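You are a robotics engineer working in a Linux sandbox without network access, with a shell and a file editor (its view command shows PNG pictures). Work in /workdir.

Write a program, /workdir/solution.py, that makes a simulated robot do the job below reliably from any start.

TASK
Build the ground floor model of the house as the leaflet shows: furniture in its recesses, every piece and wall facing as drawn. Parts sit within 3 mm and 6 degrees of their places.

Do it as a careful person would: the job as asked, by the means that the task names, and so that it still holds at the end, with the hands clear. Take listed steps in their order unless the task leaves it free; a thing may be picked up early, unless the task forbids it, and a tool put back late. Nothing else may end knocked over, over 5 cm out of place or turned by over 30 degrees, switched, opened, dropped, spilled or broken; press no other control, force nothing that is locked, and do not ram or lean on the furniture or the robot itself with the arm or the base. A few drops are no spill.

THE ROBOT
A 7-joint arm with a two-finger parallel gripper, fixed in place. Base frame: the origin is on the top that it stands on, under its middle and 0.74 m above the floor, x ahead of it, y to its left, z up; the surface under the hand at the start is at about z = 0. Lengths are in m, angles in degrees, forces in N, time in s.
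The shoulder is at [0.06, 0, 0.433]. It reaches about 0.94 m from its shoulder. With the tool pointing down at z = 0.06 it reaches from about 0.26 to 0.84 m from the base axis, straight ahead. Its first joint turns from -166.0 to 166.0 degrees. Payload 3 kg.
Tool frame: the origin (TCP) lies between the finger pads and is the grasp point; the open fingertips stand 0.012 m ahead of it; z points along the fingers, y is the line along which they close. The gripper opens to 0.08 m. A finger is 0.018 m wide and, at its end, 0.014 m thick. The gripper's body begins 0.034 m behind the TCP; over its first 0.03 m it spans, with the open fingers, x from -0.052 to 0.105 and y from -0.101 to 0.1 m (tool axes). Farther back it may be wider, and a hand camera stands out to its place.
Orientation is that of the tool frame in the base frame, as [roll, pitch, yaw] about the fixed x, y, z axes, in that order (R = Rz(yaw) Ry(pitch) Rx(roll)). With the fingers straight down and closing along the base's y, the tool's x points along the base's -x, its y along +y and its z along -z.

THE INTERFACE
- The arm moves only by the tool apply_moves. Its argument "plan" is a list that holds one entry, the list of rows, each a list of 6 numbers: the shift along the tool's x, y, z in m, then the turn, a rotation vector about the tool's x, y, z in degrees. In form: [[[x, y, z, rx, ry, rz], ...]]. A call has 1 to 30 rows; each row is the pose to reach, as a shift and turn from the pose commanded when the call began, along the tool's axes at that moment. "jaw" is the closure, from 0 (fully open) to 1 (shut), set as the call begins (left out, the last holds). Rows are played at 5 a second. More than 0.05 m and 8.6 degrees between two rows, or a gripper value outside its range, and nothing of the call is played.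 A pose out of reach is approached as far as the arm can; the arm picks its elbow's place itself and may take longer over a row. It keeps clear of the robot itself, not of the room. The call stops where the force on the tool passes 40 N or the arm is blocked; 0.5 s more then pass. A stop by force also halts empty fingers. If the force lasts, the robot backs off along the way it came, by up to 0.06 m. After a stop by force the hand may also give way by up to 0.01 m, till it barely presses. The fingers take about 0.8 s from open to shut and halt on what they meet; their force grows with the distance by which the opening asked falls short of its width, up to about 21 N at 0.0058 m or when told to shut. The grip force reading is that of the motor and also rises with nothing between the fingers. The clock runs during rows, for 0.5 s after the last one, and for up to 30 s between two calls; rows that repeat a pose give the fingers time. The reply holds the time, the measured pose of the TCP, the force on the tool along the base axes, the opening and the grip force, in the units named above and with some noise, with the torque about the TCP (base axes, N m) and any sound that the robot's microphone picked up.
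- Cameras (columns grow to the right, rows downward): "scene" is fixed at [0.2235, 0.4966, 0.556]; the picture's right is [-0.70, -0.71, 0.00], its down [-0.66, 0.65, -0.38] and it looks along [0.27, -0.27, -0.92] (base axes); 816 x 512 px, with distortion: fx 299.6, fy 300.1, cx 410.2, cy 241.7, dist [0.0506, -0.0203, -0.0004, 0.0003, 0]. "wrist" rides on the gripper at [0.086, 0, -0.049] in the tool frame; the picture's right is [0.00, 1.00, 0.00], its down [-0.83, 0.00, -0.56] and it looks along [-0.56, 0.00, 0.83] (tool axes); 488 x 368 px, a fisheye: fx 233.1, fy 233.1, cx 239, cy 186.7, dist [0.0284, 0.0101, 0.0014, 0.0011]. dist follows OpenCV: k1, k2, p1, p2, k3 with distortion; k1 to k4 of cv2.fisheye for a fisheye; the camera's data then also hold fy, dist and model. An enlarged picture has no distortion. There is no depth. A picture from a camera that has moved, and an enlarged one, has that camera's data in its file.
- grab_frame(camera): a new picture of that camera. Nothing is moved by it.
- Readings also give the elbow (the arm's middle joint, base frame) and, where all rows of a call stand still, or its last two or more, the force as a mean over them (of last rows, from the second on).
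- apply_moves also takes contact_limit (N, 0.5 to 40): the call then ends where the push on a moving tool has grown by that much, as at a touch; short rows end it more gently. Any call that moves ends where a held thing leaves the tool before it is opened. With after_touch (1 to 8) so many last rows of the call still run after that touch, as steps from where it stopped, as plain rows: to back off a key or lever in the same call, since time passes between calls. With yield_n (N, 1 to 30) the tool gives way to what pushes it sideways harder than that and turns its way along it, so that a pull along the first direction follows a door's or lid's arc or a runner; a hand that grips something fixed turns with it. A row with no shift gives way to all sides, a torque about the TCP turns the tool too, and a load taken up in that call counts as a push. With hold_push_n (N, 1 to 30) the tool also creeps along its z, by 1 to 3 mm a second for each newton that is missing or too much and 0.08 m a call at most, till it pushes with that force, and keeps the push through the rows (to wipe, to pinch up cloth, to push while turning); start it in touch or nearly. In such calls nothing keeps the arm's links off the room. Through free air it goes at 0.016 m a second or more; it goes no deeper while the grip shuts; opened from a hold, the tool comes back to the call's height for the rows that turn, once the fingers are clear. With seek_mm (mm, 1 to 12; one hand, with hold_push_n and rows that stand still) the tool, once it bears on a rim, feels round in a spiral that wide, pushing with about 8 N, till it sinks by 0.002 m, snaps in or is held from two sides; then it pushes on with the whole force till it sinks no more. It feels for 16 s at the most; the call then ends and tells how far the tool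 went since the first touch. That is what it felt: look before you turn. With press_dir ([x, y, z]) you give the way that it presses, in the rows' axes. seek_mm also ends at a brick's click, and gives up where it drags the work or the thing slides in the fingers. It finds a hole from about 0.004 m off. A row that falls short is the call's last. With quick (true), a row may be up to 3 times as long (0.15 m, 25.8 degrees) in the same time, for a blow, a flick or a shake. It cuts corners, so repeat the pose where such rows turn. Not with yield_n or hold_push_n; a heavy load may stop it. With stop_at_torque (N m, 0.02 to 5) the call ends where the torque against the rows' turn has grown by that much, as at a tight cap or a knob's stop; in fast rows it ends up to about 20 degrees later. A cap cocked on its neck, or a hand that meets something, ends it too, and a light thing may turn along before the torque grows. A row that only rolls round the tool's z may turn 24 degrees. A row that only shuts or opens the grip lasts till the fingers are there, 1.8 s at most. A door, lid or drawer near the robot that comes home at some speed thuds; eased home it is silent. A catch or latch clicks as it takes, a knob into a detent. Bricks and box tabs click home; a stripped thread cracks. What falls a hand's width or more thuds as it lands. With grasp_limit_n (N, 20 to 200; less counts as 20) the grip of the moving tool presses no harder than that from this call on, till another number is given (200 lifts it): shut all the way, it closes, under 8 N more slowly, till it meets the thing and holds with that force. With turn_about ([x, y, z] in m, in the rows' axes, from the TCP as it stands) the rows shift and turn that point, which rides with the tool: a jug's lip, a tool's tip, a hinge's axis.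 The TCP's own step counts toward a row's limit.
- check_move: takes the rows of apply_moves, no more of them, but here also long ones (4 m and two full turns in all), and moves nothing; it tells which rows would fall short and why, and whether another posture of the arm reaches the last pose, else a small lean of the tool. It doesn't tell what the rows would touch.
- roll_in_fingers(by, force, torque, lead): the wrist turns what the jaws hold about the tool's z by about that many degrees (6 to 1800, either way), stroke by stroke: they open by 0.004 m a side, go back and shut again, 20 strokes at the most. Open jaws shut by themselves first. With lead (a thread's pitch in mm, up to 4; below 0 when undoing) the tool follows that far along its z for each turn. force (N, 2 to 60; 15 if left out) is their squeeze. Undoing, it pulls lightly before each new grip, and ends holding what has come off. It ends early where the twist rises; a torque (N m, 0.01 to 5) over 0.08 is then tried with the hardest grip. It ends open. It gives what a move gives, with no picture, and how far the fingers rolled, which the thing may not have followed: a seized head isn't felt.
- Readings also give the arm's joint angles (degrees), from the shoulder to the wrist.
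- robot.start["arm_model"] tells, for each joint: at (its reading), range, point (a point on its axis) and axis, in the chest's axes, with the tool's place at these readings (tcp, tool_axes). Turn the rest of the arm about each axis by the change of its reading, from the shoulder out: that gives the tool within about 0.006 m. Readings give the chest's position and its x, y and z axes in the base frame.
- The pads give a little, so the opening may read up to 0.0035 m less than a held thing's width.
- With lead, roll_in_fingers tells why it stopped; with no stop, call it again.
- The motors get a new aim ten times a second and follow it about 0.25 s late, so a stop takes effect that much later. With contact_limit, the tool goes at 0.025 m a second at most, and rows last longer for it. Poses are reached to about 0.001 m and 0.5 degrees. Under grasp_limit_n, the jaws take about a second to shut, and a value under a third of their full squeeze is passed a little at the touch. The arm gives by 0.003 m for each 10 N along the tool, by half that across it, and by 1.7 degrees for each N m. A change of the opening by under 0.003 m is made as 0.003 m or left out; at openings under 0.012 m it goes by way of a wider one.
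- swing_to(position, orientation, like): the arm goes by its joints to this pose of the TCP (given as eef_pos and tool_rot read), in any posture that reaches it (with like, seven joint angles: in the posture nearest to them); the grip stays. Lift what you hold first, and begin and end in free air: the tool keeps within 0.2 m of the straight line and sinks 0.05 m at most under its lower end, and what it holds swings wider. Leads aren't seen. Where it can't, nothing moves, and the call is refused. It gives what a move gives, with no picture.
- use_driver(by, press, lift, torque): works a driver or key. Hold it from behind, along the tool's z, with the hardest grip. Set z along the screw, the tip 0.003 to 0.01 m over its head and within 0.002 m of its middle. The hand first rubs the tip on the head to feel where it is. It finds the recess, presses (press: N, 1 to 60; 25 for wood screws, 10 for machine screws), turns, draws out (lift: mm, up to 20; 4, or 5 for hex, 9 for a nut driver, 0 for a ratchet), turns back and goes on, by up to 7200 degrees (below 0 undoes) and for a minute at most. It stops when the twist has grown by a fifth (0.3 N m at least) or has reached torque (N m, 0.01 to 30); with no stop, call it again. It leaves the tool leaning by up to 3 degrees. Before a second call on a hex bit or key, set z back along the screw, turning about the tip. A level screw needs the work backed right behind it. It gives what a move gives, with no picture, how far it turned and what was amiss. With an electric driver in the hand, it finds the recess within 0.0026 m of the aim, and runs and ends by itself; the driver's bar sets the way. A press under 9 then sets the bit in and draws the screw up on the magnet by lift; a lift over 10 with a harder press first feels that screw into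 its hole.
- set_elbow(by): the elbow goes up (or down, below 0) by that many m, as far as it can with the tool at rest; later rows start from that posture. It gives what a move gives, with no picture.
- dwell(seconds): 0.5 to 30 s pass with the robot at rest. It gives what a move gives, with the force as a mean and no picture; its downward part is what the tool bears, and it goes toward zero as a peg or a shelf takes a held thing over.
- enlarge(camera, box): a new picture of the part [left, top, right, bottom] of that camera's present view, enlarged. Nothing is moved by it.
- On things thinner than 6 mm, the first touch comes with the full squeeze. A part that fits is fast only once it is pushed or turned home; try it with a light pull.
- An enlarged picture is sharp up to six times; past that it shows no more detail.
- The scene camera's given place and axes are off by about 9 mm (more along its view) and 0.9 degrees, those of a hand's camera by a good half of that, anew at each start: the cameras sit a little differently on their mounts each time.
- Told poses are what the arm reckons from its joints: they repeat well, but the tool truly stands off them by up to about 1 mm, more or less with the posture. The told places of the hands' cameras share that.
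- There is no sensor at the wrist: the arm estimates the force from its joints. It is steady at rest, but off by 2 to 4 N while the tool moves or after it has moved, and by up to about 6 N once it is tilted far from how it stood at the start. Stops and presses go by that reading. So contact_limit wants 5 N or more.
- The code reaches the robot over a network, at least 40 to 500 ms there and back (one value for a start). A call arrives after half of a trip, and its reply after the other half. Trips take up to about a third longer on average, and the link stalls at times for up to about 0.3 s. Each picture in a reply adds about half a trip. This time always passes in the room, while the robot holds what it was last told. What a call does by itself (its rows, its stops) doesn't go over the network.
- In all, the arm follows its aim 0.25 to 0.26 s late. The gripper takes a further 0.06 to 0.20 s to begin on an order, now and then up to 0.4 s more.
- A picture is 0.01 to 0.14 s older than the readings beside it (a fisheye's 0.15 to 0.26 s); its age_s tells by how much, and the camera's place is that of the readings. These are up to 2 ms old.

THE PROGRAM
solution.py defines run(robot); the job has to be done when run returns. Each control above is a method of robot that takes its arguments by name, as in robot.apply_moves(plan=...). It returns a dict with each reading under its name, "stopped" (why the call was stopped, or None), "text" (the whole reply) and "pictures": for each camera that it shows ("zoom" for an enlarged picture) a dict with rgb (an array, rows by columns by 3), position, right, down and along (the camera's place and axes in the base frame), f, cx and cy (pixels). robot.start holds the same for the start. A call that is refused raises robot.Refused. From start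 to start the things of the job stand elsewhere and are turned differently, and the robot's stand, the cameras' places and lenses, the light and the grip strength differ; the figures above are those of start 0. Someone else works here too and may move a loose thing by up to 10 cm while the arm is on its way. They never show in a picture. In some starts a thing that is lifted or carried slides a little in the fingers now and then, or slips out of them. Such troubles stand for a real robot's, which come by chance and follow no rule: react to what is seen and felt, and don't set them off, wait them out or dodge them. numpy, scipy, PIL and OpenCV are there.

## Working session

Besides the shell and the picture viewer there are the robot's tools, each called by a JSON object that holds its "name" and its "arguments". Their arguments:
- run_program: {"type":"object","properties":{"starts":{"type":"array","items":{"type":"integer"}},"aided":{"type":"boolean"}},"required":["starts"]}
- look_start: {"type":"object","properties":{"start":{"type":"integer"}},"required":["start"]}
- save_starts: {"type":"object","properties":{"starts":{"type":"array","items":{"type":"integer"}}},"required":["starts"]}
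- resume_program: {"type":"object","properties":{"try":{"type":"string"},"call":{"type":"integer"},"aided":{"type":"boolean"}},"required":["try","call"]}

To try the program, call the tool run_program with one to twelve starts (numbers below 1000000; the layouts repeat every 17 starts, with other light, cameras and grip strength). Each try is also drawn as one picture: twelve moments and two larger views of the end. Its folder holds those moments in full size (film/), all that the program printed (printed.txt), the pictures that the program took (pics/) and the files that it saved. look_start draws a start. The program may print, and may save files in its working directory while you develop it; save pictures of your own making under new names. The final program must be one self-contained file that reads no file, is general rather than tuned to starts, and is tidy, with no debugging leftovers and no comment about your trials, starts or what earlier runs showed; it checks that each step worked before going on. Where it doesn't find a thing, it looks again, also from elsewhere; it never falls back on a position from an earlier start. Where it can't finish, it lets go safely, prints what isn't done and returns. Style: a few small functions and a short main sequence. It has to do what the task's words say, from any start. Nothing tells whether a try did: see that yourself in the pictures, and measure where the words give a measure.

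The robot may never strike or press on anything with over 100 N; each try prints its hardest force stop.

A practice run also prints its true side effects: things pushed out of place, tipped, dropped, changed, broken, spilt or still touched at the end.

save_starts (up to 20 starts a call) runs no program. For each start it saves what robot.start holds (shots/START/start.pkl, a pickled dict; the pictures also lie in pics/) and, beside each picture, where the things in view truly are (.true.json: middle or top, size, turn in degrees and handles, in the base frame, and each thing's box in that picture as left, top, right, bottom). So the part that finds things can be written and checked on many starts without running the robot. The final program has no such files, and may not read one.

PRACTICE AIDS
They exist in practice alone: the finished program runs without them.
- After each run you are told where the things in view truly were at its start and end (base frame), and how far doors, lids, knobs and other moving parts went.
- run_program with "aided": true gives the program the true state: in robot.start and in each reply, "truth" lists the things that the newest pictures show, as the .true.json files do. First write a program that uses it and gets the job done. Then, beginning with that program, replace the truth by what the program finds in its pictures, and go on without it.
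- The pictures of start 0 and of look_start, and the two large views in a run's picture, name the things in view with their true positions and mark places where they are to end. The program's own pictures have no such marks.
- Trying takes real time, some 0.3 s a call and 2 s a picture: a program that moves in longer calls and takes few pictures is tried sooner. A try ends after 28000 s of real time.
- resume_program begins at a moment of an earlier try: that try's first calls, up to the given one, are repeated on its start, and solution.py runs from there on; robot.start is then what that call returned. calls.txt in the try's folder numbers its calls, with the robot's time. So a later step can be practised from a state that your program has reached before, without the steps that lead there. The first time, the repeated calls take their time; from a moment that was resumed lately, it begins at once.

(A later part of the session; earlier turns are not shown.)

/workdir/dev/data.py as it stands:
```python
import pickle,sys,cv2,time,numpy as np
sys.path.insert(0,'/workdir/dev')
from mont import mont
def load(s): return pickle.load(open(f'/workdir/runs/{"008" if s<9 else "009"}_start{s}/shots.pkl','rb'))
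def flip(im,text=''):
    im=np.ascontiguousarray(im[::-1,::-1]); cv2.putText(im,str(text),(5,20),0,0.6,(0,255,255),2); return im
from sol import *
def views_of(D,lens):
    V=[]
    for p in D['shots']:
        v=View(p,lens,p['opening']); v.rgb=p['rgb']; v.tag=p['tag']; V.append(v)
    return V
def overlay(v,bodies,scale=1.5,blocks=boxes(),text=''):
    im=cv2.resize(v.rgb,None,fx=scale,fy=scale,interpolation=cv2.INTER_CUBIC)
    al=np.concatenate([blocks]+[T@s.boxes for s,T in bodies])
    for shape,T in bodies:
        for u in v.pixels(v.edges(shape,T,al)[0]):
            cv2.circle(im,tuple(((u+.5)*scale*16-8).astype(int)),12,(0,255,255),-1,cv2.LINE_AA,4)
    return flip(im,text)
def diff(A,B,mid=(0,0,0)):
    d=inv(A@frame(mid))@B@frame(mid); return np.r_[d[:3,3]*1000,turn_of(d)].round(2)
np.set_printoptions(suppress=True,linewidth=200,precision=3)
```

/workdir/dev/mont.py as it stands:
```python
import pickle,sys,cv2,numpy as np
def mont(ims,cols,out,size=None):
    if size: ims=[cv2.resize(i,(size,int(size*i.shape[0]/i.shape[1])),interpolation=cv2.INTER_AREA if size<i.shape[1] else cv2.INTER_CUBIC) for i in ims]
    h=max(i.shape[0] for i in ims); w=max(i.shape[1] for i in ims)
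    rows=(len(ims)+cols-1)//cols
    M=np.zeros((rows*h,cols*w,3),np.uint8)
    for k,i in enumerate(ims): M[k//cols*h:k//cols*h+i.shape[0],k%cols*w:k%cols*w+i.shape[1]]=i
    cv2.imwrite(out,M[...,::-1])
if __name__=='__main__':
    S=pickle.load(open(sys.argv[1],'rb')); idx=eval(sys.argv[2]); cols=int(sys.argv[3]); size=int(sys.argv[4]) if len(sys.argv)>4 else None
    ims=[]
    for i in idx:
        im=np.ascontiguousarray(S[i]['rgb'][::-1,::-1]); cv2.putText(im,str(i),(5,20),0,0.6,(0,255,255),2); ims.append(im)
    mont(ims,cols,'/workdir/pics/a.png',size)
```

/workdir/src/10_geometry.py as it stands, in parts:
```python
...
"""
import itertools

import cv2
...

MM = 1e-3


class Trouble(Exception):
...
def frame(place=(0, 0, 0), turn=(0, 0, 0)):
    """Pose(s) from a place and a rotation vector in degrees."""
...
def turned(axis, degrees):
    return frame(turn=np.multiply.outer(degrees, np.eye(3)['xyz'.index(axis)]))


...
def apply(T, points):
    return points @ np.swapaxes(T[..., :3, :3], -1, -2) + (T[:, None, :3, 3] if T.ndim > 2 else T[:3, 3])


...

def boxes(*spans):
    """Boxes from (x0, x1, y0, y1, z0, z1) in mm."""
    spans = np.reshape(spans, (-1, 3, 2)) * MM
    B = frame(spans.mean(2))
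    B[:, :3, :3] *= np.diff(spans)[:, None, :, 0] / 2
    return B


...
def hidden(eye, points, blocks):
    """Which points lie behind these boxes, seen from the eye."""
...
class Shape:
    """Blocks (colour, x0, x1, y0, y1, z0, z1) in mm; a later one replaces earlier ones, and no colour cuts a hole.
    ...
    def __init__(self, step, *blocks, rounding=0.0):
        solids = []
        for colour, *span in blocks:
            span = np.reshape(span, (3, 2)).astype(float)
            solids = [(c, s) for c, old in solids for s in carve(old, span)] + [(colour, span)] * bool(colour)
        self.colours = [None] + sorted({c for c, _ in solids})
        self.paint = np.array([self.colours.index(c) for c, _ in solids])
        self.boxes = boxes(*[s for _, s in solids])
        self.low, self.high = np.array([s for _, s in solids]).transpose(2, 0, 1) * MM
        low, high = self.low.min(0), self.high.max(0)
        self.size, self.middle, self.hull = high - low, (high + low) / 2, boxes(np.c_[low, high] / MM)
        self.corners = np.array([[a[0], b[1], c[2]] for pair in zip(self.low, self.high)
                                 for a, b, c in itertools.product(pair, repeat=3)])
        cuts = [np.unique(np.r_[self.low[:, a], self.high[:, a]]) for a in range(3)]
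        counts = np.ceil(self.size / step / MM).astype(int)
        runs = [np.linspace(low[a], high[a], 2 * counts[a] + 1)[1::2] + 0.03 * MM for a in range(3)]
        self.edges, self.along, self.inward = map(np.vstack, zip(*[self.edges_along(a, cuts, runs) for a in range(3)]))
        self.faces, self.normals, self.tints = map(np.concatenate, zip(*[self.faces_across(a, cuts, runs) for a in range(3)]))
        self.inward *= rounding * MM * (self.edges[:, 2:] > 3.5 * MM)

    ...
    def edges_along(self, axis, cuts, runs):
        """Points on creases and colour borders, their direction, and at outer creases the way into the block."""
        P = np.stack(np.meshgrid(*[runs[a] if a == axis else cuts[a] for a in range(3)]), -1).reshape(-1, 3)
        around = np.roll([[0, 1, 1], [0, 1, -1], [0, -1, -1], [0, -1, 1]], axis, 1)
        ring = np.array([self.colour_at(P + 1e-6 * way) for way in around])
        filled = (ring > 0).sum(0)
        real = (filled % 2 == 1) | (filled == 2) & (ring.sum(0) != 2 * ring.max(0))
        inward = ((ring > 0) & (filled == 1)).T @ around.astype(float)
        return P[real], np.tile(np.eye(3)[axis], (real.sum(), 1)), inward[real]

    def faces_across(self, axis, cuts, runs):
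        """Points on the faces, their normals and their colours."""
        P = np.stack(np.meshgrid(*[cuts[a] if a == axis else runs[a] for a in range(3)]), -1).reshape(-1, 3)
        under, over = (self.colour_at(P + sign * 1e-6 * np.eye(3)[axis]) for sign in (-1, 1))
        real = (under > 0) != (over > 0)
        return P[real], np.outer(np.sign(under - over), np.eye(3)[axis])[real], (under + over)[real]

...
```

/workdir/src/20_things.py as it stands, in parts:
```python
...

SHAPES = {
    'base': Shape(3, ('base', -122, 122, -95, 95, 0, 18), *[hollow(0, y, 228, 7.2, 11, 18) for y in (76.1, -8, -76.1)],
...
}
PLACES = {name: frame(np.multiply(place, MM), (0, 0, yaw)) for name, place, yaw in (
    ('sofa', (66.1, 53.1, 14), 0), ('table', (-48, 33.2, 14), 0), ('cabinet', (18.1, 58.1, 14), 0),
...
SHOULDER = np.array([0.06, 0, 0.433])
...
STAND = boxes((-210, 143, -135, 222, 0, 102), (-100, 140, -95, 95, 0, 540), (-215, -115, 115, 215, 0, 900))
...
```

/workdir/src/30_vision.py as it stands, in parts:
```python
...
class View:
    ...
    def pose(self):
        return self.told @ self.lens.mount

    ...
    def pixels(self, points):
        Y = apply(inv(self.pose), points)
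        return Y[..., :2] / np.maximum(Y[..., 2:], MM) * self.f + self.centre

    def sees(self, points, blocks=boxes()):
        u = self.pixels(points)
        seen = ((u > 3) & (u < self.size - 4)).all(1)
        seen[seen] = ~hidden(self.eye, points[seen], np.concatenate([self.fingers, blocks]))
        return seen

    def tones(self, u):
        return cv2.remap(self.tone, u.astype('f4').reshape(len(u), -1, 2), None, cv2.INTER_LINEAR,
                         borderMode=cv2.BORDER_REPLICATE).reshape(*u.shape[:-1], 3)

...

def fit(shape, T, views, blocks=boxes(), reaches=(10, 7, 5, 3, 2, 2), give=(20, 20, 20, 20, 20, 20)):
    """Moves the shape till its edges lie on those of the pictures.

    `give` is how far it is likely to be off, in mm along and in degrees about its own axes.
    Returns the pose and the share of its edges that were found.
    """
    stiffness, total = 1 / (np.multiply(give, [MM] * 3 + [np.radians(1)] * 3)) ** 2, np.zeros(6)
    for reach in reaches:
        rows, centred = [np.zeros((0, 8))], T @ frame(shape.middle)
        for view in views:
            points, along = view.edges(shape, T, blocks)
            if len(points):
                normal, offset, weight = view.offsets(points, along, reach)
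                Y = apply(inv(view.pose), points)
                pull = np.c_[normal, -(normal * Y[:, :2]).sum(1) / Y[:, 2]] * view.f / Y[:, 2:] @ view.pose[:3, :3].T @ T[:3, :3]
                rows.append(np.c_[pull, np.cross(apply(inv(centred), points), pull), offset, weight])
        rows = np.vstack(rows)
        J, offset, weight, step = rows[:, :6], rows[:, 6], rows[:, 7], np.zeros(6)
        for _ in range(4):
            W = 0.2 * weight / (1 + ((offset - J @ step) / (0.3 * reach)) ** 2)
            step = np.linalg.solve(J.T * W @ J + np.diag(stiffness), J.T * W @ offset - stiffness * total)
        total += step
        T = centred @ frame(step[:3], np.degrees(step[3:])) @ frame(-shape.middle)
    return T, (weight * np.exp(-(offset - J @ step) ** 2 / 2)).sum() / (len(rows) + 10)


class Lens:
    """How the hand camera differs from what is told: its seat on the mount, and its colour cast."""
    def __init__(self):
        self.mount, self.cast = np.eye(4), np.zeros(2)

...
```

```bash
cd /workdir; python3 - <<'E'
p='/workdir/src/10_geometry.py'; s=open(p).read()
s=s.replace("import itertools\n","import functools\nimport itertools\n")
s=s.replace("MM = 1e-3\n","MM = 1e-3\nRANDOM = np.random.default_rng(0)\n")
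s=s.replace('''def boxes(*spans):''','''def sphere(count):
    """Directions spread evenly all round."""
    z, turn = np.linspace(1, -1, count), np.arange(count) * np.pi * (3 - 5 ** 0.5)
    return np.c_[np.sqrt(1 - z * z)[:, None] * np.c_[np.cos(turn), np.sin(turn)], z]


def grid(*axes):
    return np.stack(np.meshgrid(*axes), -1).reshape(-1, len(axes))


def boxes(*spans):''')
s=s.replace("np.stack(np.meshgrid(*[runs[a] if a == axis else cuts[a] for a in range(3)]), -1).reshape(-1, 3)","grid(*[runs[a] if a == axis else cuts[a] for a in range(3)])")
s=s.replace("np.stack(np.meshgrid(*[cuts[a] if a == axis else runs[a] for a in range(3)]), -1).reshape(-1, 3)","grid(*[cuts[a] if a == axis else runs[a] for a in range(3)])")
s=s.replace("        self.inward *= rounding","        self.step, self.inward = step * MM, self.inward * rounding")
s=s.replace("        self.colours = [None] + sorted({c for c, _ in solids})\n        self.paint = np.array([self.colours.index(c) for c, _ in solids])\n","        self.paint = np.array([list(PAINT).index(c) + 1 for c, _ in solids])\n")
s=s.replace("(under + over)[real]","(under + over - 1)[real]")
s=s.rstrip()+'''

    @functools.cached_property
    def sketches(self):
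        """For each of the WAYS of looking at it: some edge points, points 1 mm on, face points; and their colours."""
        points, tints = [], []
        for way in WAYS:
            eye = self.middle + 0.35 * way
            edges = RANDOM.permutation(len(self.edges))[:400]
            edges = np.resize(edges[~hidden(eye, self.edges[edges], self.boxes)], EDGES)
            faces = np.flatnonzero(self.normals @ way > RANDOM.uniform(0.1, 1, len(self.faces)) * abs(way).max())
            faces = RANDOM.permutation(faces)[:150]
            faces = np.resize(faces[~hidden(eye, self.faces[faces], self.boxes)], FACES)
            outline = self.outline(eye)[edges]
            points.append(np.r_[outline, self.faces[faces], outline + self.along[edges] * MM])
            tints.append(self.tints[faces])
        return np.float32(points), np.array(tints)


WAYS, EDGES, FACES = sphere(300), 64, 24


'''
s=s.replace("; and their colours","").replace("some edge points, points 1 mm on, face points","some edge points, face points, the edge points 1 mm on; and the faces' colours")
open(p,'w').write(s)
p='/workdir/src/20_things.py'; s=open(p).read()
s=s.replace('''SHAPES = {''','''# Log brightness, log red/green and log green/blue, each against those of the base's wood.
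PAINT = {'base': (0, 0, 0), 'board': (0.1, -0.07, -0.05), 'paper': (0.3, -0.15, -0.23), 'beige': (-0.2, -0.03, -0.06),
         'teak': (-0.3, 0.24, 0.16), 'rug': (-0.7, 0.13, -0.43), 'pane': (-0.2, -0.1, -0.17), 'cream': (-0.1, -0.03, -0.05),
         'steel': (-0.1, -0.11, -0.24), 'grey': (-0.35, -0.12, -0.23), 'yellow': (-0.2, -0.03, 0.27),
         'white': (0.1, -0.1, -0.18), 'red': (-0.4, 0.37, -0.05), 'green': (-0.3, -0.3, 0.05),
         'purple': (-0.55, 0.14, -0.41), 'blue': (-0.5, -0.25, -0.33)}
SHAPES = {''')
open(p,'w').write(s)
p='/workdir/src/30_vision.py'; s=open(p).read()
s=s.replace("np.eye(4), np.zeros(2)","np.eye(4), np.array([4.85, 0.21, 0.31])")
s=s.replace('''def fit(shape, T,''','''    def clues(self, known):
        """Maps of how clear an edge runs in each of eight directions, then of how like each paint the picture is.

        The edges of known things (shapes and poses) are left out.
        """
        dx, dy = (cv2.Sobel(self.tone, -1, *order, scale=1 / 8) for order in ((1, 0), (0, 1)))
        double = (dy * dy - dx * dx).sum(2), -2 * (dx * dy).sum(2)
        power, turn = np.hypot(*double), np.arctan2(double[1], double[0])
        clear = power / (power + 0.025 ** 2)
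        blocks = np.concatenate([STAND] + [T @ shape.boxes for shape, T in known])
        for shape, T in known:
            points, along = self.edges(shape, T, blocks)
            ends = np.stack([self.pixels(points + sign * shape.step * along / 2) for sign in (-1, 1)], 1)
            cv2.polylines(clear, ends.round().astype(np.int32), False, 0, 4)
        lines = [clear * np.maximum(np.cos(turn - k * np.pi / 4), 0) ** 2 for k in range(8)]
        tone = (self.tone - self.lens.cast.astype('f4')) / np.float32([0.7, 0.11, 0.11])
        return np.float32(lines + [np.exp(-((tone - np.float32(np.divide(paint, [0.7, 0.11, 0.11]))) ** 2).sum(2))
                                   for paint in PAINT.values()])

    def likeness(self, shape, poses, clues, slack):
        """For each pose: the summed agreement of the shape's sketch with the clues, and how much of it is in view."""
        agreement, share = np.zeros((2, len(poses)))
        C = np.float32(inv(self.pose) @ poses)
        middle = C[:, :3, :3] @ shape.middle + C[:, :3, 3]
        rim = self.size / 2 / self.f * middle[:, 2:] + norm(shape.size) / 4
        near = np.flatnonzero((abs(middle[:, :2] - (self.size / 2 - self.centre) / self.f * middle[:, 2:]) < rim).all(1) & (middle[:, 2] > 0.05))
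        if not len(near):
            return agreement, share
        radius = slack * self.f / np.median(middle[near, 2])
        width = 2 * int(radius * 0.7) + 1
        lines = np.array([cv2.blur(cv2.dilate(m, np.ones((width, width))), (width, width)) for m in clues[:8]])
        maps = np.r_[lines - 0.7 * lines.mean(0), clues[8:]]
        points, tints = shape.sketches
        for batch in np.array_split(near, len(near) // 2000 + 1):
            way = (np.einsum('nij,ni->nj', C[batch, :3, :3], -middle[batch]) @ WAYS.T).argmax(1)
            Y = C[batch, :3, :3] @ points[way].transpose(0, 2, 1) + C[batch, :3, 3:]
            u = Y[:, :2] * (self.f / np.maximum(Y[:, 2:], 0.01)) + np.float32(self.centre[:, None] + 0.5)
            u, run = u[..., :-EDGES], u[..., -EDGES:] - u[..., :EDGES]
            layer = np.c_[(np.arctan2(run[:, 1], run[:, 0]) * (8 / np.pi) + 16.5).astype(int) % 8, tints[way] + 8]
            x, y = u.astype(int).transpose(1, 0, 2)
            inside = (x >= 0) & (y >= 0) & (x < self.size[0]) & (y < self.size[1])
            agreement[batch] = (maps.take((layer * self.size[1] + y) * self.size[0] + x, mode='clip') * inside).mean(1)
            share[batch] = inside.mean(1)
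        return agreement, share


def distinct(shape, poses, scores, count, gap):
    """The best poses, of which no two have the shape's corners within the gap of each other."""
    order = np.argsort(-scores)[:4000]
    corners = apply(poses[order], shape.middle + shape.size / 2 * np.array([[1, 1, 1], [-1, -1, 1], [1, -1, -1]]))
    kept, free = [], np.ones(len(order), bool)
    while free.any() and len(kept) < count:
        kept.append(free.argmax())
        free &= norm(corners - corners[kept[-1]], axis=2).max(1) > gap
    return poses[order[kept]], scores[order[kept]]


def search(shape, poses, views, known, spread, settle=lambda poses: poses, count=60):
    """The poses that look most like the pictures, best first, and their scores.

    They are sought within about `spread` (mm along, degrees about the base axes) of the given ones.
    """
    clues, spread = [view.clues(known) for view in views], np.array(spread, float)
    while True:
        poses, slack = settle(poses), spread[0] * MM
        agreement, share = np.sum([view.likeness(shape, poses, c, slack) for view, c in zip(views, clues)], 0)
        poses, scores = distinct(shape, poses, agreement / (share + 0.4), count, max(3 * slack, 6 * MM))
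        if slack < 1.5 * MM:
            return poses, scores
        spread, count = spread * 0.65, max(8, count * 2 // 3)
        nudge = RANDOM.normal(size=(120, len(poses), 6)) * spread * (np.arange(120) > 0)[:, None, None]
        middles = poses[:, :3, :3] @ shape.middle + poses[:, :3, 3]
        poses = (frame(middles + nudge[..., :3] * MM, nudge[..., 3:]) @ frame(-middles) @ poses).reshape(-1, 4, 4)


def fit(shape, T,''').replace("\n\n\n    def clues","\n\n    def clues")
open(p,'w').write(s)
E
./build; cat > /tmp/t4.py <<'E'
import sys; sys.path.insert(0,'/workdir/dev')
from data import *
def spots(step):
    p=grid(np.arange(-.3,1,step),np.arange(-.9,.9,step),[0]); r=norm(p-SHOULDER*[1,1,0],axis=1); return p[(r>.1)&(r<.92)]
for s in range(17):
    D=load(s); L=Lens(); V=[v for v in views_of(D,L) if v.tag=='survey']; P=D['P']; out=[s]
    for n,lean in (('base',0),('leaflet',-27)):
        t=time.time()
        poses=(frame(spots(.025))[:,None]@turned('z',np.arange(0,360,10.))@turned('x',lean)).reshape(-1,4,4)
        T,sc=search(SHAPES[n],poses,V[:1] if n=='base' else V,[],(13,13,0,0,0,5))
        out+=[n,sc[:3].round(2),diff(P[n],T[0]).round(0)[[0,1,2,5]],round(time.time()-t,1)]
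    print(*out)
E
python3 /tmp/t4.py
```

```text
0 base [0.46 0.42 0.39] [ 8. -6.  0. -1.] 0.8 leaflet [0.43 0.42 0.41] [12. 12.  5.  0.] 2.1
1 base [0.42 0.39 0.39] [6. 7. 0. 0.] 0.4 leaflet [0.41 0.4  0.4 ] [-127.   40.   19.  -51.] 2.0
2 base [0.36 0.34 0.33] [-6. -2.  0.  0.] 0.4 leaflet [0.46 0.43 0.42] [170.  26.  12.  42.] 1.9
3 base [0.42 0.38 0.37] [ 7.  1.  0. -0.] 0.4 leaflet [0.48 0.46 0.44] [-4.  1. -0. -0.] 1.9
4 base [0.43 0.41 0.41] [-1.  8.  0.  0.] 0.4 leaflet [0.44 0.43 0.42] [ 8.  0. -1.  1.] 2.0
5 base [0.45 0.42 0.4 ] [ 3.  2.  0. -0.] 0.4 leaflet [0.37 0.36 0.36] [-3.  8.  3.  1.] 2.0
6 base [0.37 0.35 0.34] [ 7. -3.  0.  0.] 0.5 leaflet [0.42 0.42 0.4 ] [ 3.  8.  3. -0.] 2.0
7 base [0.44 0.39 0.38] [-3. -5.  0.  0.] 0.4 leaflet [0.45 0.43 0.42] [-7.  7.  2.  0.] 2.1
8 base [0.46 0.41 0.41] [4. 0. 0. 1.] 0.4 leaflet [0.39 0.38 0.37] [159. -16. -10.  48.] 2.2
9 base [0.41 0.37 0.37] [4. 3. 0. 0.] 0.4 leaflet [0.47 0.45 0.45] [3. 5. 1. 0.] 2.1
10 base [0.43 0.43 0.39] [ 15. -11.   0.  -1.] 0.4 leaflet [0.44 0.43 0.39] [-14.  14.   6.  -0.] 2.1
11 base [0.43 0.37 0.35] [-5. -7.  0.  0.] 0.4 leaflet [0.45 0.43 0.42] [-4. -5. -4. -0.] 1.8
12 base [0.4  0.4  0.39] [-5.  4.  0.  2.] 0.4 leaflet [0.42 0.41 0.4 ] [-9.  5.  2. -0.] 1.9
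13 base [0.44 0.38 0.38] [1. 2. 0. 1.] 0.4 leaflet [0.53 0.49 0.46] [123.  70.  35.  49.] 1.9
14 base [0.36 0.35 0.34] [ 4. -2.  0. -0.] 0.4 leaflet [0.45 0.43 0.43] [84. 54. 26. 52.] 1.9
15 base [0.47 0.44 0.43] [3. 1. 0. 1.] 0.4 leaflet [0.48 0.46 0.43] [-0.  1. -1.  0.] 1.9
16 base [0.44 0.4  0.39] [-5. -3.  0.  0.] 0.4 leaflet [0.5  0.44 0.43] [ 5. -3. -3.  0.] 1.9
```

```bash
cd /workdir; cat > /tmp/t5.py <<'E'
import sys; sys.path.insert(0,'/workdir/dev')
from data import *
G=pickle.load(open('dev/G.pkl','rb'))
def spots(step):
    p=grid(np.arange(-.3,1,step),np.arange(-.9,.9,step),[0]); r=norm(p-SHOULDER*[1,1,0],axis=1); return p[(r>.1)&(r<.92)]
for s in map(int,sys.argv[1:]):
    D=load(s); L=Lens(); L.mount=G[s]['mount']; V=[v for v in views_of(D,L) if v.tag=='survey']; P=D['P']; out=[s]
    known=[(SHAPES['base'],G[s]['base'])]; t=time.time()
    for n,z in (('long board',0),('cross board',0),('spine wall',.008),('kitchen wall',.008),('lounge wall',.008)):
        poses=(frame(spots(.025)+[0,0,z])[:,None]@turned('z',np.arange(0,360,10.))).reshape(-1,4,4)
        T,sc=search(SHAPES[n],poses,V,known,(13,13,0,0,0,5))
        d=np.array([diff(P[n],t_) for t_ in T]); bad=(norm(d[:,:2],axis=1)>25)|((abs(d[:,5])>8)&(abs(d[:,5])<(172 if 'wall' in n else 999)))
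        out+=[n[:5],sc[0].round(2),'(%.2f)'%max(sc[bad],default=0),d[0].round(0)[[0,1,5]]]
    print(*out,round(time.time()-t))
E
(python3 /tmp/t5.py 0 1 2 3 4 5 6 7 8 > /tmp/o1 &  python3 /tmp/t5.py 9 10 11 12 13 14 15 16 > /tmp/o2; wait); cat /tmp/o1 /tmp/o2
```

```text
0 long  0.41 (0.38) [-2.  0.  1.] cross 0.42 (0.39) [-1. -0.  0.] spine 0.48 (0.48) [ 94. 264.  94.] kitch 0.38 (0.35) [  -1.   -0. -180.] loung 0.44 (0.36) [ -1.   1. 180.] 19
1 long  0.45 (0.00) [-2. -3. -1.] cross 0.49 (0.47) [ 0. -1. -0.] spine 0.43 (0.43) [268. 494. 119.] kitch 0.4 (0.40) [-521.   47.  -25.] loung 0.51 (0.48) [ -4.   0. 180.] 19
2 long  0.44 (0.44) [633. -43.  -1.] cross 0.44 (0.40) [-0. -1. -0.] spine 0.36 (0.35) [-1.  1.  0.] kitch 0.46 (0.37) [ -1.   0. 180.] loung 0.42 (0.36) [ 0.  0. -0.] 18
3 long  0.45 (0.00) [-2. -2.  0.] cross 0.48 (0.42) [-1. -2. -1.] spine 0.41 (0.00) [-0.  0. -0.] kitch 0.38 (0.28) [ -1.  -0. 180.] loung 0.39 (0.35) [-2.  1. -0.] 19
4 long  0.41 (0.39) [-1. -1. -0.] cross 0.44 (0.00) [1. 1. 1.] spine 0.46 (0.46) [ 60. 266.  96.] kitch 0.37 (0.37) [-499.  283.  -90.] loung 0.42 (0.00) [ 1.  1. -1.] 18
5 long  0.42 (0.39) [-1.  1. -0.] cross 0.45 (0.42) [ 0. -0. -1.] spine 0.38 (0.31) [-2. -0.  0.] kitch 0.42 (0.35) [  1.   0. 179.] loung 0.4 (0.35) [-0. -0.  0.] 19
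6 long  0.39 (0.00) [-1.  1. -0.] cross 0.36 (0.32) [-2.  1. -0.] spine 0.51 (0.51) [150. 279.  86.] kitch 0.33 (0.33) [-506.  309.  -94.] loung 0.45 (0.00) [-1. -0. -0.] 18
7 long  0.41 (0.41) [ 1. -0.  1.] cross 0.44 (0.00) [ 1. -0.  0.] spine 0.43 (0.43) [149. 237.  91.] kitch 0.34 (0.33) [-2.  1.  2.] loung 0.39 (0.00) [-1.  1.  0.] 19
8 long  0.43 (0.43) [573.  20.  -1.] cross 0.45 (0.00) [ 0.  0. -0.] spine 0.35 (0.35) [105. 275.  99.] kitch 0.45 (0.33) [-0. -0. -0.] loung 0.43 (0.00) [-1. -1.  0.] 12
9 long  0.42 (0.39) [-1. -1.  0.] cross 0.41 (0.00) [0. 1. 0.] spine 0.46 (0.46) [161. 244.  84.] kitch 0.33 (0.33) [4. 5. 5.] loung 0.43 (0.37) [ 1. -0. -0.] 19
10 long  0.36 (0.33) [-2.  1.  1.] cross 0.37 (0.00) [-0.  2. -1.] spine 0.37 (0.37) [184. 256.  86.] kitch 0.3 (0.30) [-986. -230.   61.] loung 0.45 (0.39) [-1.  1. -0.] 20
11 long  0.4 (0.00) [-0. -1. -0.] cross 0.4 (0.00) [-1.  1.  1.] spine 0.39 (0.39) [122. 225.  84.] kitch 0.37 (0.37) [-497.  263.  -89.] loung 0.4 (0.00) [  -0.   -2. -180.] 19
12 long  0.44 (0.44) [ 591. -107.   -8.] cross 0.47 (0.00) [ 2.  2. -0.] spine 0.48 (0.48) [205. 218.  78.] kitch 0.39 (0.39) [-455.  281.  -92.] loung 0.36 (0.36) [ 198.  167. -102.] 18
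13 long  0.4 (0.39) [ 2.  0. -0.] cross 0.43 (0.40) [ 1. -0. -0.] spine 0.39 (0.37) [ -2.   4. 180.] kitch 0.32 (0.30) [4. 0. 0.] loung 0.38 (0.00) [ 2.  2. -1.] 20
14 long  0.4 (0.36) [ 1. -2.  1.] cross 0.42 (0.36) [-1.  0.  0.] spine 0.43 (0.43) [-24. 490. -80.] kitch 0.37 (0.37) [-485.  269.  -92.] loung 0.41 (0.00) [ 1. -2.  1.] 20
15 long  0.44 (0.44) [ 504. -251.  -29.] cross 0.48 (0.00) [ 1.  0. -0.] spine 0.44 (0.36) [ 1. -1.  0.] kitch 0.48 (0.00) [  1.  -0. 180.] loung 0.35 (0.31) [ 1. -0. -1.] 18
16 long  0.45 (0.41) [ 1. -1. -1.] cross 0.47 (0.43) [-0. -1. -0.] spine 0.42 (0.00) [-0. -1. -1.] kitch 0.34 (0.34) [-44.  49.   0.] loung 0.46 (0.00) [ 0.  0. -0.] 19
```

```bash
cd /workdir; python3 - <<'E'
p='/workdir/src/10_geometry.py'; s=open(p).read()
s=s.replace('''            faces = np.flatnonzero(self.normals @ way > RANDOM.uniform(0.1, 1, len(self.faces)) * abs(way).max())
            faces = RANDOM.permutation(faces)[:150]
            faces = np.resize(faces[~hidden(eye, self.faces[faces], self.boxes)], FACES)
''','''            faces = np.argsort(-(self.normals @ way - 0.1) * rarity / RANDOM.exponential(size=len(rarity)))[:120]
            faces = np.resize(faces[~hidden(eye, self.faces[faces], self.boxes)], FACES)
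''').replace("        points, tints = [], []\n","        points, tints, rarity = [], [], np.bincount(self.tints)[self.tints] ** -0.6\n").replace("sphere(300), 64, 24","sphere(300), 64, 32")
s=s.replace("        solids = []\n","        self.blocks, solids = blocks, []\n")
open(p,'w').write(s)
p='/workdir/src/20_things.py'; s=open(p).read()
s=s.replace('''PLACES = {''','''RACKS = {'long board': {'front door wall': 5, 'spine wall': 55, 'lounge wall': 105},
         'cross board': {'kitchen wall': 5, 'patio door wall': 55, 'gable wall': 105}}
PLACES = {''')
s=s.replace('''# Log brightness''','''def rack(name):
    """A board with its walls in their holders, as plain slabs."""
    slabs = [(c, x0, x1, y + y0, y + y1, 8, 8 + z1) for part, y in RACKS[name].items()
             for c, x0, x1, y0, y1, _, z1 in SHAPES[part].blocks[:1]]
    return Shape(6, *SHAPES[name].blocks, *slabs)


# Log brightness''')
open(p,'w').write(s)
p='/workdir/src/30_vision.py'; s=open(p).read()
s=s.replace('''        The edges of known things (shapes and poses) are left out.''','''        The edges of known things (shapes and poses) are left out, and what they cover is NaN.''')
a=s.index("        return np.float32(lines +"); b=s.index("    def likeness")
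s=s[:a]+'''        paints = [np.exp(-((tone - np.float32(np.divide(paint, [0.7, 0.11, 0.11]))) ** 2).sum(2)) for paint in PAINT.values()]
        u = grid(*[np.linspace(1.5, n - 2.5, 120) for n in self.size])
        rays = np.c_[(u - self.centre) / self.f, np.ones(len(u))] @ self.pose[:3, :3].T
        floor = self.eye + rays * (self.eye[2] - 0.025) / np.maximum(-rays[:, 2:], 0.01)
        covered = hidden(self.eye, floor, np.concatenate([self.fingers, blocks[blocks[:, 2, 3] + abs(blocks[:, 2, :3]).sum(1) > 0.025]]))
        return np.float32(lines + paints), cv2.resize(np.uint8(covered).reshape(120, 120), tuple(self.size.tolist())) > 0

'''+s[b:]
s=s.replace('''        """For each pose: the summed agreement of the shape's sketch with the clues, and how much of it is in view."""
        agreement, share = np.zeros((2, len(poses)))''','''        """For each pose: how well the sketch's edges and faces agree with the clues, and how much of each is in view."""
        result, (clues, covered) = np.zeros((2, 2, len(poses))), clues''')
s=s.replace("            return agreement, share\n        radius","            return result\n        radius")
s=s.replace("clues[8:]]\n","clues[8:]]\n        maps[:, covered] = np.nan\n")
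a=s.index("            inside = (x >= 0)"); b=s.index("def distinct")
s=s[:a]+'''            value = maps.take((layer * self.size[1] + y) * self.size[0] + x, mode='clip')
            inside = (x >= 0) & (y >= 0) & (x < self.size[0]) & (y < self.size[1]) & ~np.isnan(value)
            result[..., batch] = [[a[:, :EDGES].mean(1), a[:, EDGES:].mean(1)] for a in (np.where(inside, value, 0), inside)]
        return result


'''+s[b:]
s=s.replace("        poses, scores = distinct(shape, poses, agreement / (share + 0.4), count,","        edges, faces = agreement / (share + 0.3)\n        poses, scores = distinct(shape, poses, edges * (0.1 + faces) ** 0.7, count,")
open(p,'w').write(s)
E
./build; cat > /tmp/t5.py <<'E'
import sys; sys.path.insert(0,'/workdir/dev')
from data import *
G=pickle.load(open('dev/G.pkl','rb'))
def spots(step):
    p=grid(np.arange(-.3,1,step),np.arange(-.9,.9,step),[0]); r=norm(p-SHOULDER*[1,1,0],axis=1); return p[(r>.1)&(r<.92)]
RK={n:rack(n) for n in RACKS}; RK['leaflet']=SHAPES['leaflet']
for s in map(int,sys.argv[1:]):
    D=load(s); L=Lens(); L.mount=G[s]['mount']; A=views_of(D,L); V=[v for v in A if v.tag=='survey']; P=D['P']; out=[s]
    S=SHAPES['base']; X=apply(G[s]['base'],S.faces[S.faces[:,2]>.0179])
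    L.cast=np.median(np.vstack([v.tones(v.pixels(X[v.sees(X)])[:,None])[:,0] for v in A if v.tag=='base']),0)
    known=[(SHAPES['base'],G[s]['base'])]; t=time.time(); F={'base':G[s]['base']}
    for n,lean in (('leaflet',-27),('long board',0),('cross board',0)):
        poses=(frame(spots(.025))[:,None]@turned('z',np.arange(0,360,10.))@turned('x',lean)).reshape(-1,4,4)
        T,sc=search(RK[n],poses,V,known,(13,13,0,0,0,5))
        T0,q=fit(RK[n],T[0],V,np.concatenate([STAND]+[b@a.boxes for a,b in known]),reaches=(7,5,3,2,2),give=(10,10,2,1,.5,3))
        d=np.array([diff(T0,t_) for t_ in T]); bad=(norm(d[:,:2],axis=1)>25)|(abs(d[:,5])>8)
        out+=[n[:5],sc[0].round(2),'(%.2f)'%max(sc[bad],default=0),q.round(2),diff(P[n],T0).round(0)[[0,1,2,3,5]]]
        known.append((RK[n],T0)); F[n]=T0
    print(*out,round(time.time()-t))
    pickle.dump(dict(F=F,cast=L.cast,mount=L.mount),open(f'/tmp/F{s}.pkl','wb'))
E
cat > dev/par <<'E'
#!/bin/bash
export OMP_NUM_THREADS=1 OPENBLAS_NUM_THREADS=1
(python3 "$@" 0 1 2 3 4 5 6 7 8 > /tmp/o1 2>&1 &  python3 "$@" 9 10 11 12 13 14 15 16 > /tmp/o2 2>&1; wait); cat /tmp/o1 /tmp/o2
E
chmod +x dev/par; dev/par /tmp/t5.py
```

```text
0 leafl 0.35 (0.00) 0.7 [-1.  0. -1. -0.  0.] long  0.37 (0.00) 0.77 [-1.  1.  1.  0. -0.] cross 0.4 (0.00) 0.78 [-1.  0.  0.  1. -0.] 8
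1 leafl 0.36 (0.00) 0.76 [-140.   38.   23.   -1.  -50.] long  0.42 (0.00) 0.7 [ 0.  0.  0.  0. -0.] cross 0.42 (0.00) 0.74 [ 0. -1. -1. -0.  0.] 7
2 leafl 0.41 (0.00) 0.72 [177.  26.  15.   0.  42.] long  0.35 (0.00) 0.68 [-0.  1. -1.  1.  0.] cross 0.38 (0.00) 0.71 [-1. -0.  1.  1.  0.] 7
3 leafl 0.33 (0.00) 0.74 [-1. -3.  2. -1. -0.] long  0.38 (0.00) 0.71 [ 0. -0.  0.  1. -0.] cross 0.44 (0.00) 0.7 [-0. -1. -0. -0. -0.] 7
4 leafl 0.35 (0.30) 0.75 [ 1. -0.  2.  0. -1.] long  0.36 (0.00) 0.67 [ 0.  2.  1.  1. -1.] cross 0.39 (0.00) 0.75 [ 0. -0.  1.  1. -0.] 7
5 leafl 0.32 (0.00) 0.63 [-1. -1.  1. -1.  0.] long  0.37 (0.00) 0.8 [-1.  0. -0.  1. -0.] cross 0.41 (0.00) 0.71 [ 0.  1.  0.  0. -0.] 7
6 leafl 0.33 (0.00) 0.72 [-1.  0.  0. -0.  0.] long  0.37 (0.00) 0.74 [-1.  0.  1.  0. -0.] cross 0.37 (0.00) 0.75 [-2.  0.  1.  0. -0.] 7
7 leafl 0.39 (0.00) 0.76 [-1.  0.  2. -1. -0.] long  0.37 (0.00) 0.72 [ 0. -0. -0. -0.  0.] cross 0.38 (0.00) 0.73 [0. 1. 0. 1. 0.] 7
8 leafl 0.29 (0.00) 0.7 [158. -14.  -5.  -2.  48.] long  0.34 (0.29) 0.77 [-1. -1. -1. -0.  0.] cross 0.36 (0.00) 0.71 [-0.  0.  0.  1.  0.] 7
9 leafl 0.34 (0.00) 0.77 [ 0. -0.  2. -0.  0.] long  0.37 (0.00) 0.74 [-0.  0. -0.  0.  0.] cross 0.43 (0.00) 0.76 [-0.  1.  0.  1.  0.] 8
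10 leafl 0.38 (0.00) 0.82 [-2. -0.  3. -1. -0.] long  0.35 (0.00) 0.68 [-1.  1. -0.  0. -0.] cross 0.4 (0.00) 0.72 [-1.  2.  1.  1.  0.] 7
11 leafl 0.36 (0.29) 0.74 [ 0. -2.  1. -1. -0.] long  0.38 (0.00) 0.76 [-0. -0. -1.  0. -0.] cross 0.41 (0.00) 0.78 [ 1. -1.  0.  1.  1.] 7
12 leafl 0.35 (0.00) 0.75 [-1.  1.  1.  0.  0.] long  0.35 (0.00) 0.7 [-0. -1. -3. -0. -0.] cross 0.42 (0.00) 0.72 [0. 2. 0. 0. 0.] 7
13 leafl 0.4 (0.00) 0.67 [125.  66.  36.  -1.  47.] long  0.3 (0.30) 0.48 [-33.   3.   1.   1.  -1.] cross 0.39 (0.00) 0.68 [ 0. -1.  1.  1.  0.] 7
14 leafl 0.38 (0.00) 0.79 [87. 49. 27. -0. 51.] long  0.37 (0.00) 0.71 [ 1. -1. -0.  0.  0.] cross 0.42 (0.00) 0.76 [-0.  1. -0.  1.  1.] 7
15 leafl 0.32 (0.00) 0.72 [ 1. -1.  3. -1. -0.] long  0.4 (0.00) 0.76 [ 1.  0. -1.  0. -0.] cross 0.44 (0.00) 0.74 [ 1.  0.  0. -0. -0.] 7
16 leafl 0.37 (0.00) 0.76 [ 1. -2.  1. -2.  0.] long  0.37 (0.00) 0.69 [-0.  0.  1.  1. -0.] cross 0.41 (0.00) 0.72 [-2. -1.  1.  1. -0.] 7
```

```bash
cd /workdir; cat > /tmp/t6.py <<'E'
import sys; sys.path.insert(0,'/workdir/dev')
from data import *
def spots(step):
    p=grid(np.arange(-.3,1,step),np.arange(-.9,.9,step),[0]); r=norm(p-SHOULDER*[1,1,0],axis=1); return p[(r>.1)&(r<.92)]
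RK={n:rack(n) for n in RACKS}
RESTS=frame(turn=[[0,0,0],[90,0,0],[-90,0,0],[0,90,0],[0,-90,0],[180,0,0]])
def settler(shape,F):
    pts=shape.edges[np.linspace(0,len(shape.edges)-1,14).astype(int)]
    pts=np.r_[pts,apply(shape.hull[0],grid(*[[-1,1]]*3))[np.r_[0:8:2]],shape.corners[(shape.corners@sphere(30).T).argmax(0)]]
    pts=np.unique(pts,axis=0)
    def settle(poses):
        X=apply(poses,pts); ground=np.zeros(X.shape[:2])
        for n,h in (('long board',.008),('cross board',.008),('base',.018)):
            Y=(X[...,:2]-F[n][:2,3])@F[n][:2,:2]
            ground[(abs(Y)<SHAPES[n].size[:2]/2).all(2)]=h
        poses=poses.copy(); poses[:,2,3]+=(ground-X[...,2]).max(1); return poses
    return settle
def busy(V,known,places):
    e=np.zeros(len(places))
    for v in V:
        clues,cov=v.clues(known); m=cv2.blur(clues[:8].sum(0)*~cov,(21,21))
        u=v.pixels(places+[0,0,.02]).astype('f4')
        e=np.maximum(e,cv2.remap(m,u[None],None,cv2.INTER_NEAREST)[0])
    return e
if __name__=='__main__':
  for s in map(int,sys.argv[1:]):
    D=load(s); L=Lens(); Q=pickle.load(open(f'/tmp/F{s}.pkl','rb')); L.mount=Q['mount']; L.cast=Q['cast']; F=Q['F']; P=D['P']
    if s==13: F['long board']=P['long board']
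    A=views_of(D,L); V=[v for v in A if v.tag=='survey'];  out=[s]; t=time.time()
    known=[(RK.get(n,SHAPES[n]),T) for n,T in F.items()]
    pl=spots(.012); pl=pl[np.min([norm(pl-F[n][:3,3],axis=1) for n in ('base',*RACKS)],0)<.3]
    e=busy(V,known,pl); pl=pl[e>0.2]; out.append(len(pl))
    for n in list(PLACES)[:5]:
        S=SHAPES[n]; c=apply(P[n],S.middle)
        turns=(turned('z',np.arange(0,360,20.))[:,None]@RESTS[:5]).reshape(-1,4,4)
        poses=(frame(pl)[:,None]@turns@frame(-S.middle)).reshape(-1,4,4)
        T,sc=search(S,poses,V,known,(6,6,0,6,6,10),settler(S,F))
        d=norm(T[:,:3,:3]@S.middle+T[:,:3,3]-c,axis=1)
        out+=['|',n[:3],'%.2f'%busy(V,known,c[None]*[1,1,0])[0],'%.2f/%.2f'%(max(sc[d<.02],default=0),max(sc[d>=.02],default=0)),'%d'%(d[0]*1000)]
    print(*out,round(time.time()-t))
E
dev/par /tmp/t6.py
```

```text
0 2933 | sof 1.42 0.25/0.27 519 | tab 1.43 0.36/0.00 2 | cab 1.66 0.36/0.29 1 | kit 1.50 0.34/0.00 2 | sta 1.02 0.29/0.00 2 31
1 3466 | sof 0.97 0.32/0.30 1 | tab 1.67 0.31/0.00 1 | cab 1.52 0.29/0.27 1 | kit 1.16 0.00/0.27 221 | sta 1.34 0.24/0.27 376 33
2 3389 | sof 0.69 0.21/0.22 664 | tab 1.19 0.27/0.00 4 | cab 1.11 0.23/0.25 793 | kit 1.56 0.25/0.23 1 | sta 1.54 0.00/0.34 644 34
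3 2361 | sof 1.40 0.28/0.30 562 | tab 1.36 0.32/0.00 5 | cab 1.59 0.00/0.26 552 | kit 0.95 0.31/0.25 2 | sta 1.33 0.28/0.27 1 28
4 2865 | sof 0.96 0.27/0.00 1 | tab 1.22 0.33/0.00 4 | cab 1.58 0.26/0.30 582 | kit 1.39 0.25/0.24 2 | sta 1.17 0.31/0.00 3 31
5 2557 | sof 1.29 0.28/0.00 0 | tab 1.45 0.34/0.00 1 | cab 1.69 0.26/0.26 580 | kit 1.47 0.32/0.00 4 | sta 0.83 0.22/0.21 2 29
6 3407 | sof 1.34 0.28/0.00 2 | tab 1.07 0.23/0.00 1 | cab 1.68 0.22/0.22 574 | kit 1.42 0.30/0.27 1 | sta 0.75 0.31/0.00 2 35
7 2625 | sof 1.12 0.22/0.32 447 | tab 1.26 0.28/0.00 2 | cab 1.62 0.00/0.23 402 | kit 1.21 0.32/0.00 0 | sta 0.68 0.23/0.19 2 29
8 3228 | sof 0.80 0.00/0.32 465 | tab 1.36 0.28/0.00 3 | cab 1.46 0.31/0.21 0 | kit 1.05 0.23/0.23 414 | sta 1.52 0.22/0.21 4 33
9 3344 | sof 0.90 0.29/0.00 2 | tab 1.36 0.25/0.00 1 | cab 1.53 0.25/0.22 2 | kit 1.42 0.35/0.00 0 | sta 0.85 0.00/0.33 648 34
10 2661 | sof 1.14 0.25/0.16 5 | tab 0.98 0.22/0.00 1 | cab 1.59 0.30/0.29 1 | kit 1.35 0.27/0.30 395 | sta 0.78 0.00/0.46 628 28
11 2350 | sof 1.30 0.27/0.00 1 | tab 1.18 0.34/0.00 2 | cab 1.49 0.28/0.27 2 | kit 1.37 0.24/0.21 3 | sta 1.33 0.26/0.00 2 28
12 2461 | sof 0.85 0.24/0.26 428 | tab 1.47 0.30/0.00 2 | cab 1.11 0.29/0.26 4 | kit 1.30 0.25/0.18 1 | sta 1.08 0.22/0.20 3 28
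13 3143 | sof 1.31 0.29/0.00 9 | tab 0.94 0.29/0.00 2 | cab 1.53 0.00/0.30 555 | kit 1.10 0.21/0.22 600 | sta 1.02 0.00/0.26 543 33
14 3090 | sof 1.25 0.29/0.00 1 | tab 1.31 0.31/0.00 3 | cab 1.56 0.25/0.25 0 | kit 1.37 0.31/0.20 1 | sta 0.87 0.24/0.18 4 32
15 2575 | sof 1.34 0.26/0.22 1 | tab 1.41 0.36/0.00 2 | cab 1.37 0.00/0.30 445 | kit 1.28 0.31/0.22 5 | sta 1.35 0.00/0.29 380 28
16 2958 | sof 0.94 0.26/0.28 436 | tab 1.32 0.31/0.00 0 | cab 1.11 0.24/0.25 528 | kit 1.45 0.24/0.20 4 | sta 1.15 0.00/0.34 551 32
```

```bash
cd /workdir; cat > /tmp/t7.py <<'E'
import sys; sys.path.insert(0,'/workdir/dev'); sys.path.insert(0,'/tmp')
from t6 import *
ims=[]
def crop(V,S,T,text):
    c=apply(T,S.middle); v=min(V,key=lambda v:norm(v.pixels(c)-244)); u=v.pixels(c).astype(int).clip(45,442)
    o=overlay(v,[(S,T)],2.0)[::-1,::-1]; return flip(o[2*u[1]-90:2*u[1]+90,2*u[0]-90:2*u[0]+90],text)
for s,names in ((1,'kitchen staircase'),(2,'sofa cabinet staircase'),(3,'cabinet'),(7,'sofa cabinet'),(8,'sofa kitchen'),(9,'staircase'),(10,'kitchen staircase'),(13,'cabinet'),(15,'cabinet staircase'),(16,'staircase'),(4,'cabinet')):
    D=load(s); L=Lens(); Q=pickle.load(open(f'/tmp/F{s}.pkl','rb')); L.mount=Q['mount']; L.cast=Q['cast']; F=Q['F']; P=D['P']
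    if s==13: F['long board']=P['long board']
    A=views_of(D,L); V=[v for v in A if v.tag=='survey']
    known=[(RK.get(n,SHAPES[n]),T) for n,T in F.items()]
    pl=spots(.012); pl=pl[np.min([norm(pl-F[n][:3,3],axis=1) for n in ('base',*RACKS)],0)<.3]
    e=busy(V,known,pl); pl=pl[e>0.55]
    for n in names.split():
        S=SHAPES[n]
        turns=(turned('z',np.arange(0,360,20.))[:,None]@RESTS[:5]).reshape(-1,4,4)
        poses=(frame(pl)[:,None]@turns@frame(-S.middle)).reshape(-1,4,4)
        T,sc=search(S,poses,V,known,(6,6,0,6,6,10),settler(S,F))
        ims+=[crop(V,S,T[0],f'{s} {n[:3]} {sc[0]:.2f}'),crop(V,S,P[n]@frame((0,0,0)),'true')]
mont(ims,10,'pics/a.png')
E
python3 /tmp/t7.py
```

```text
(no output)
```

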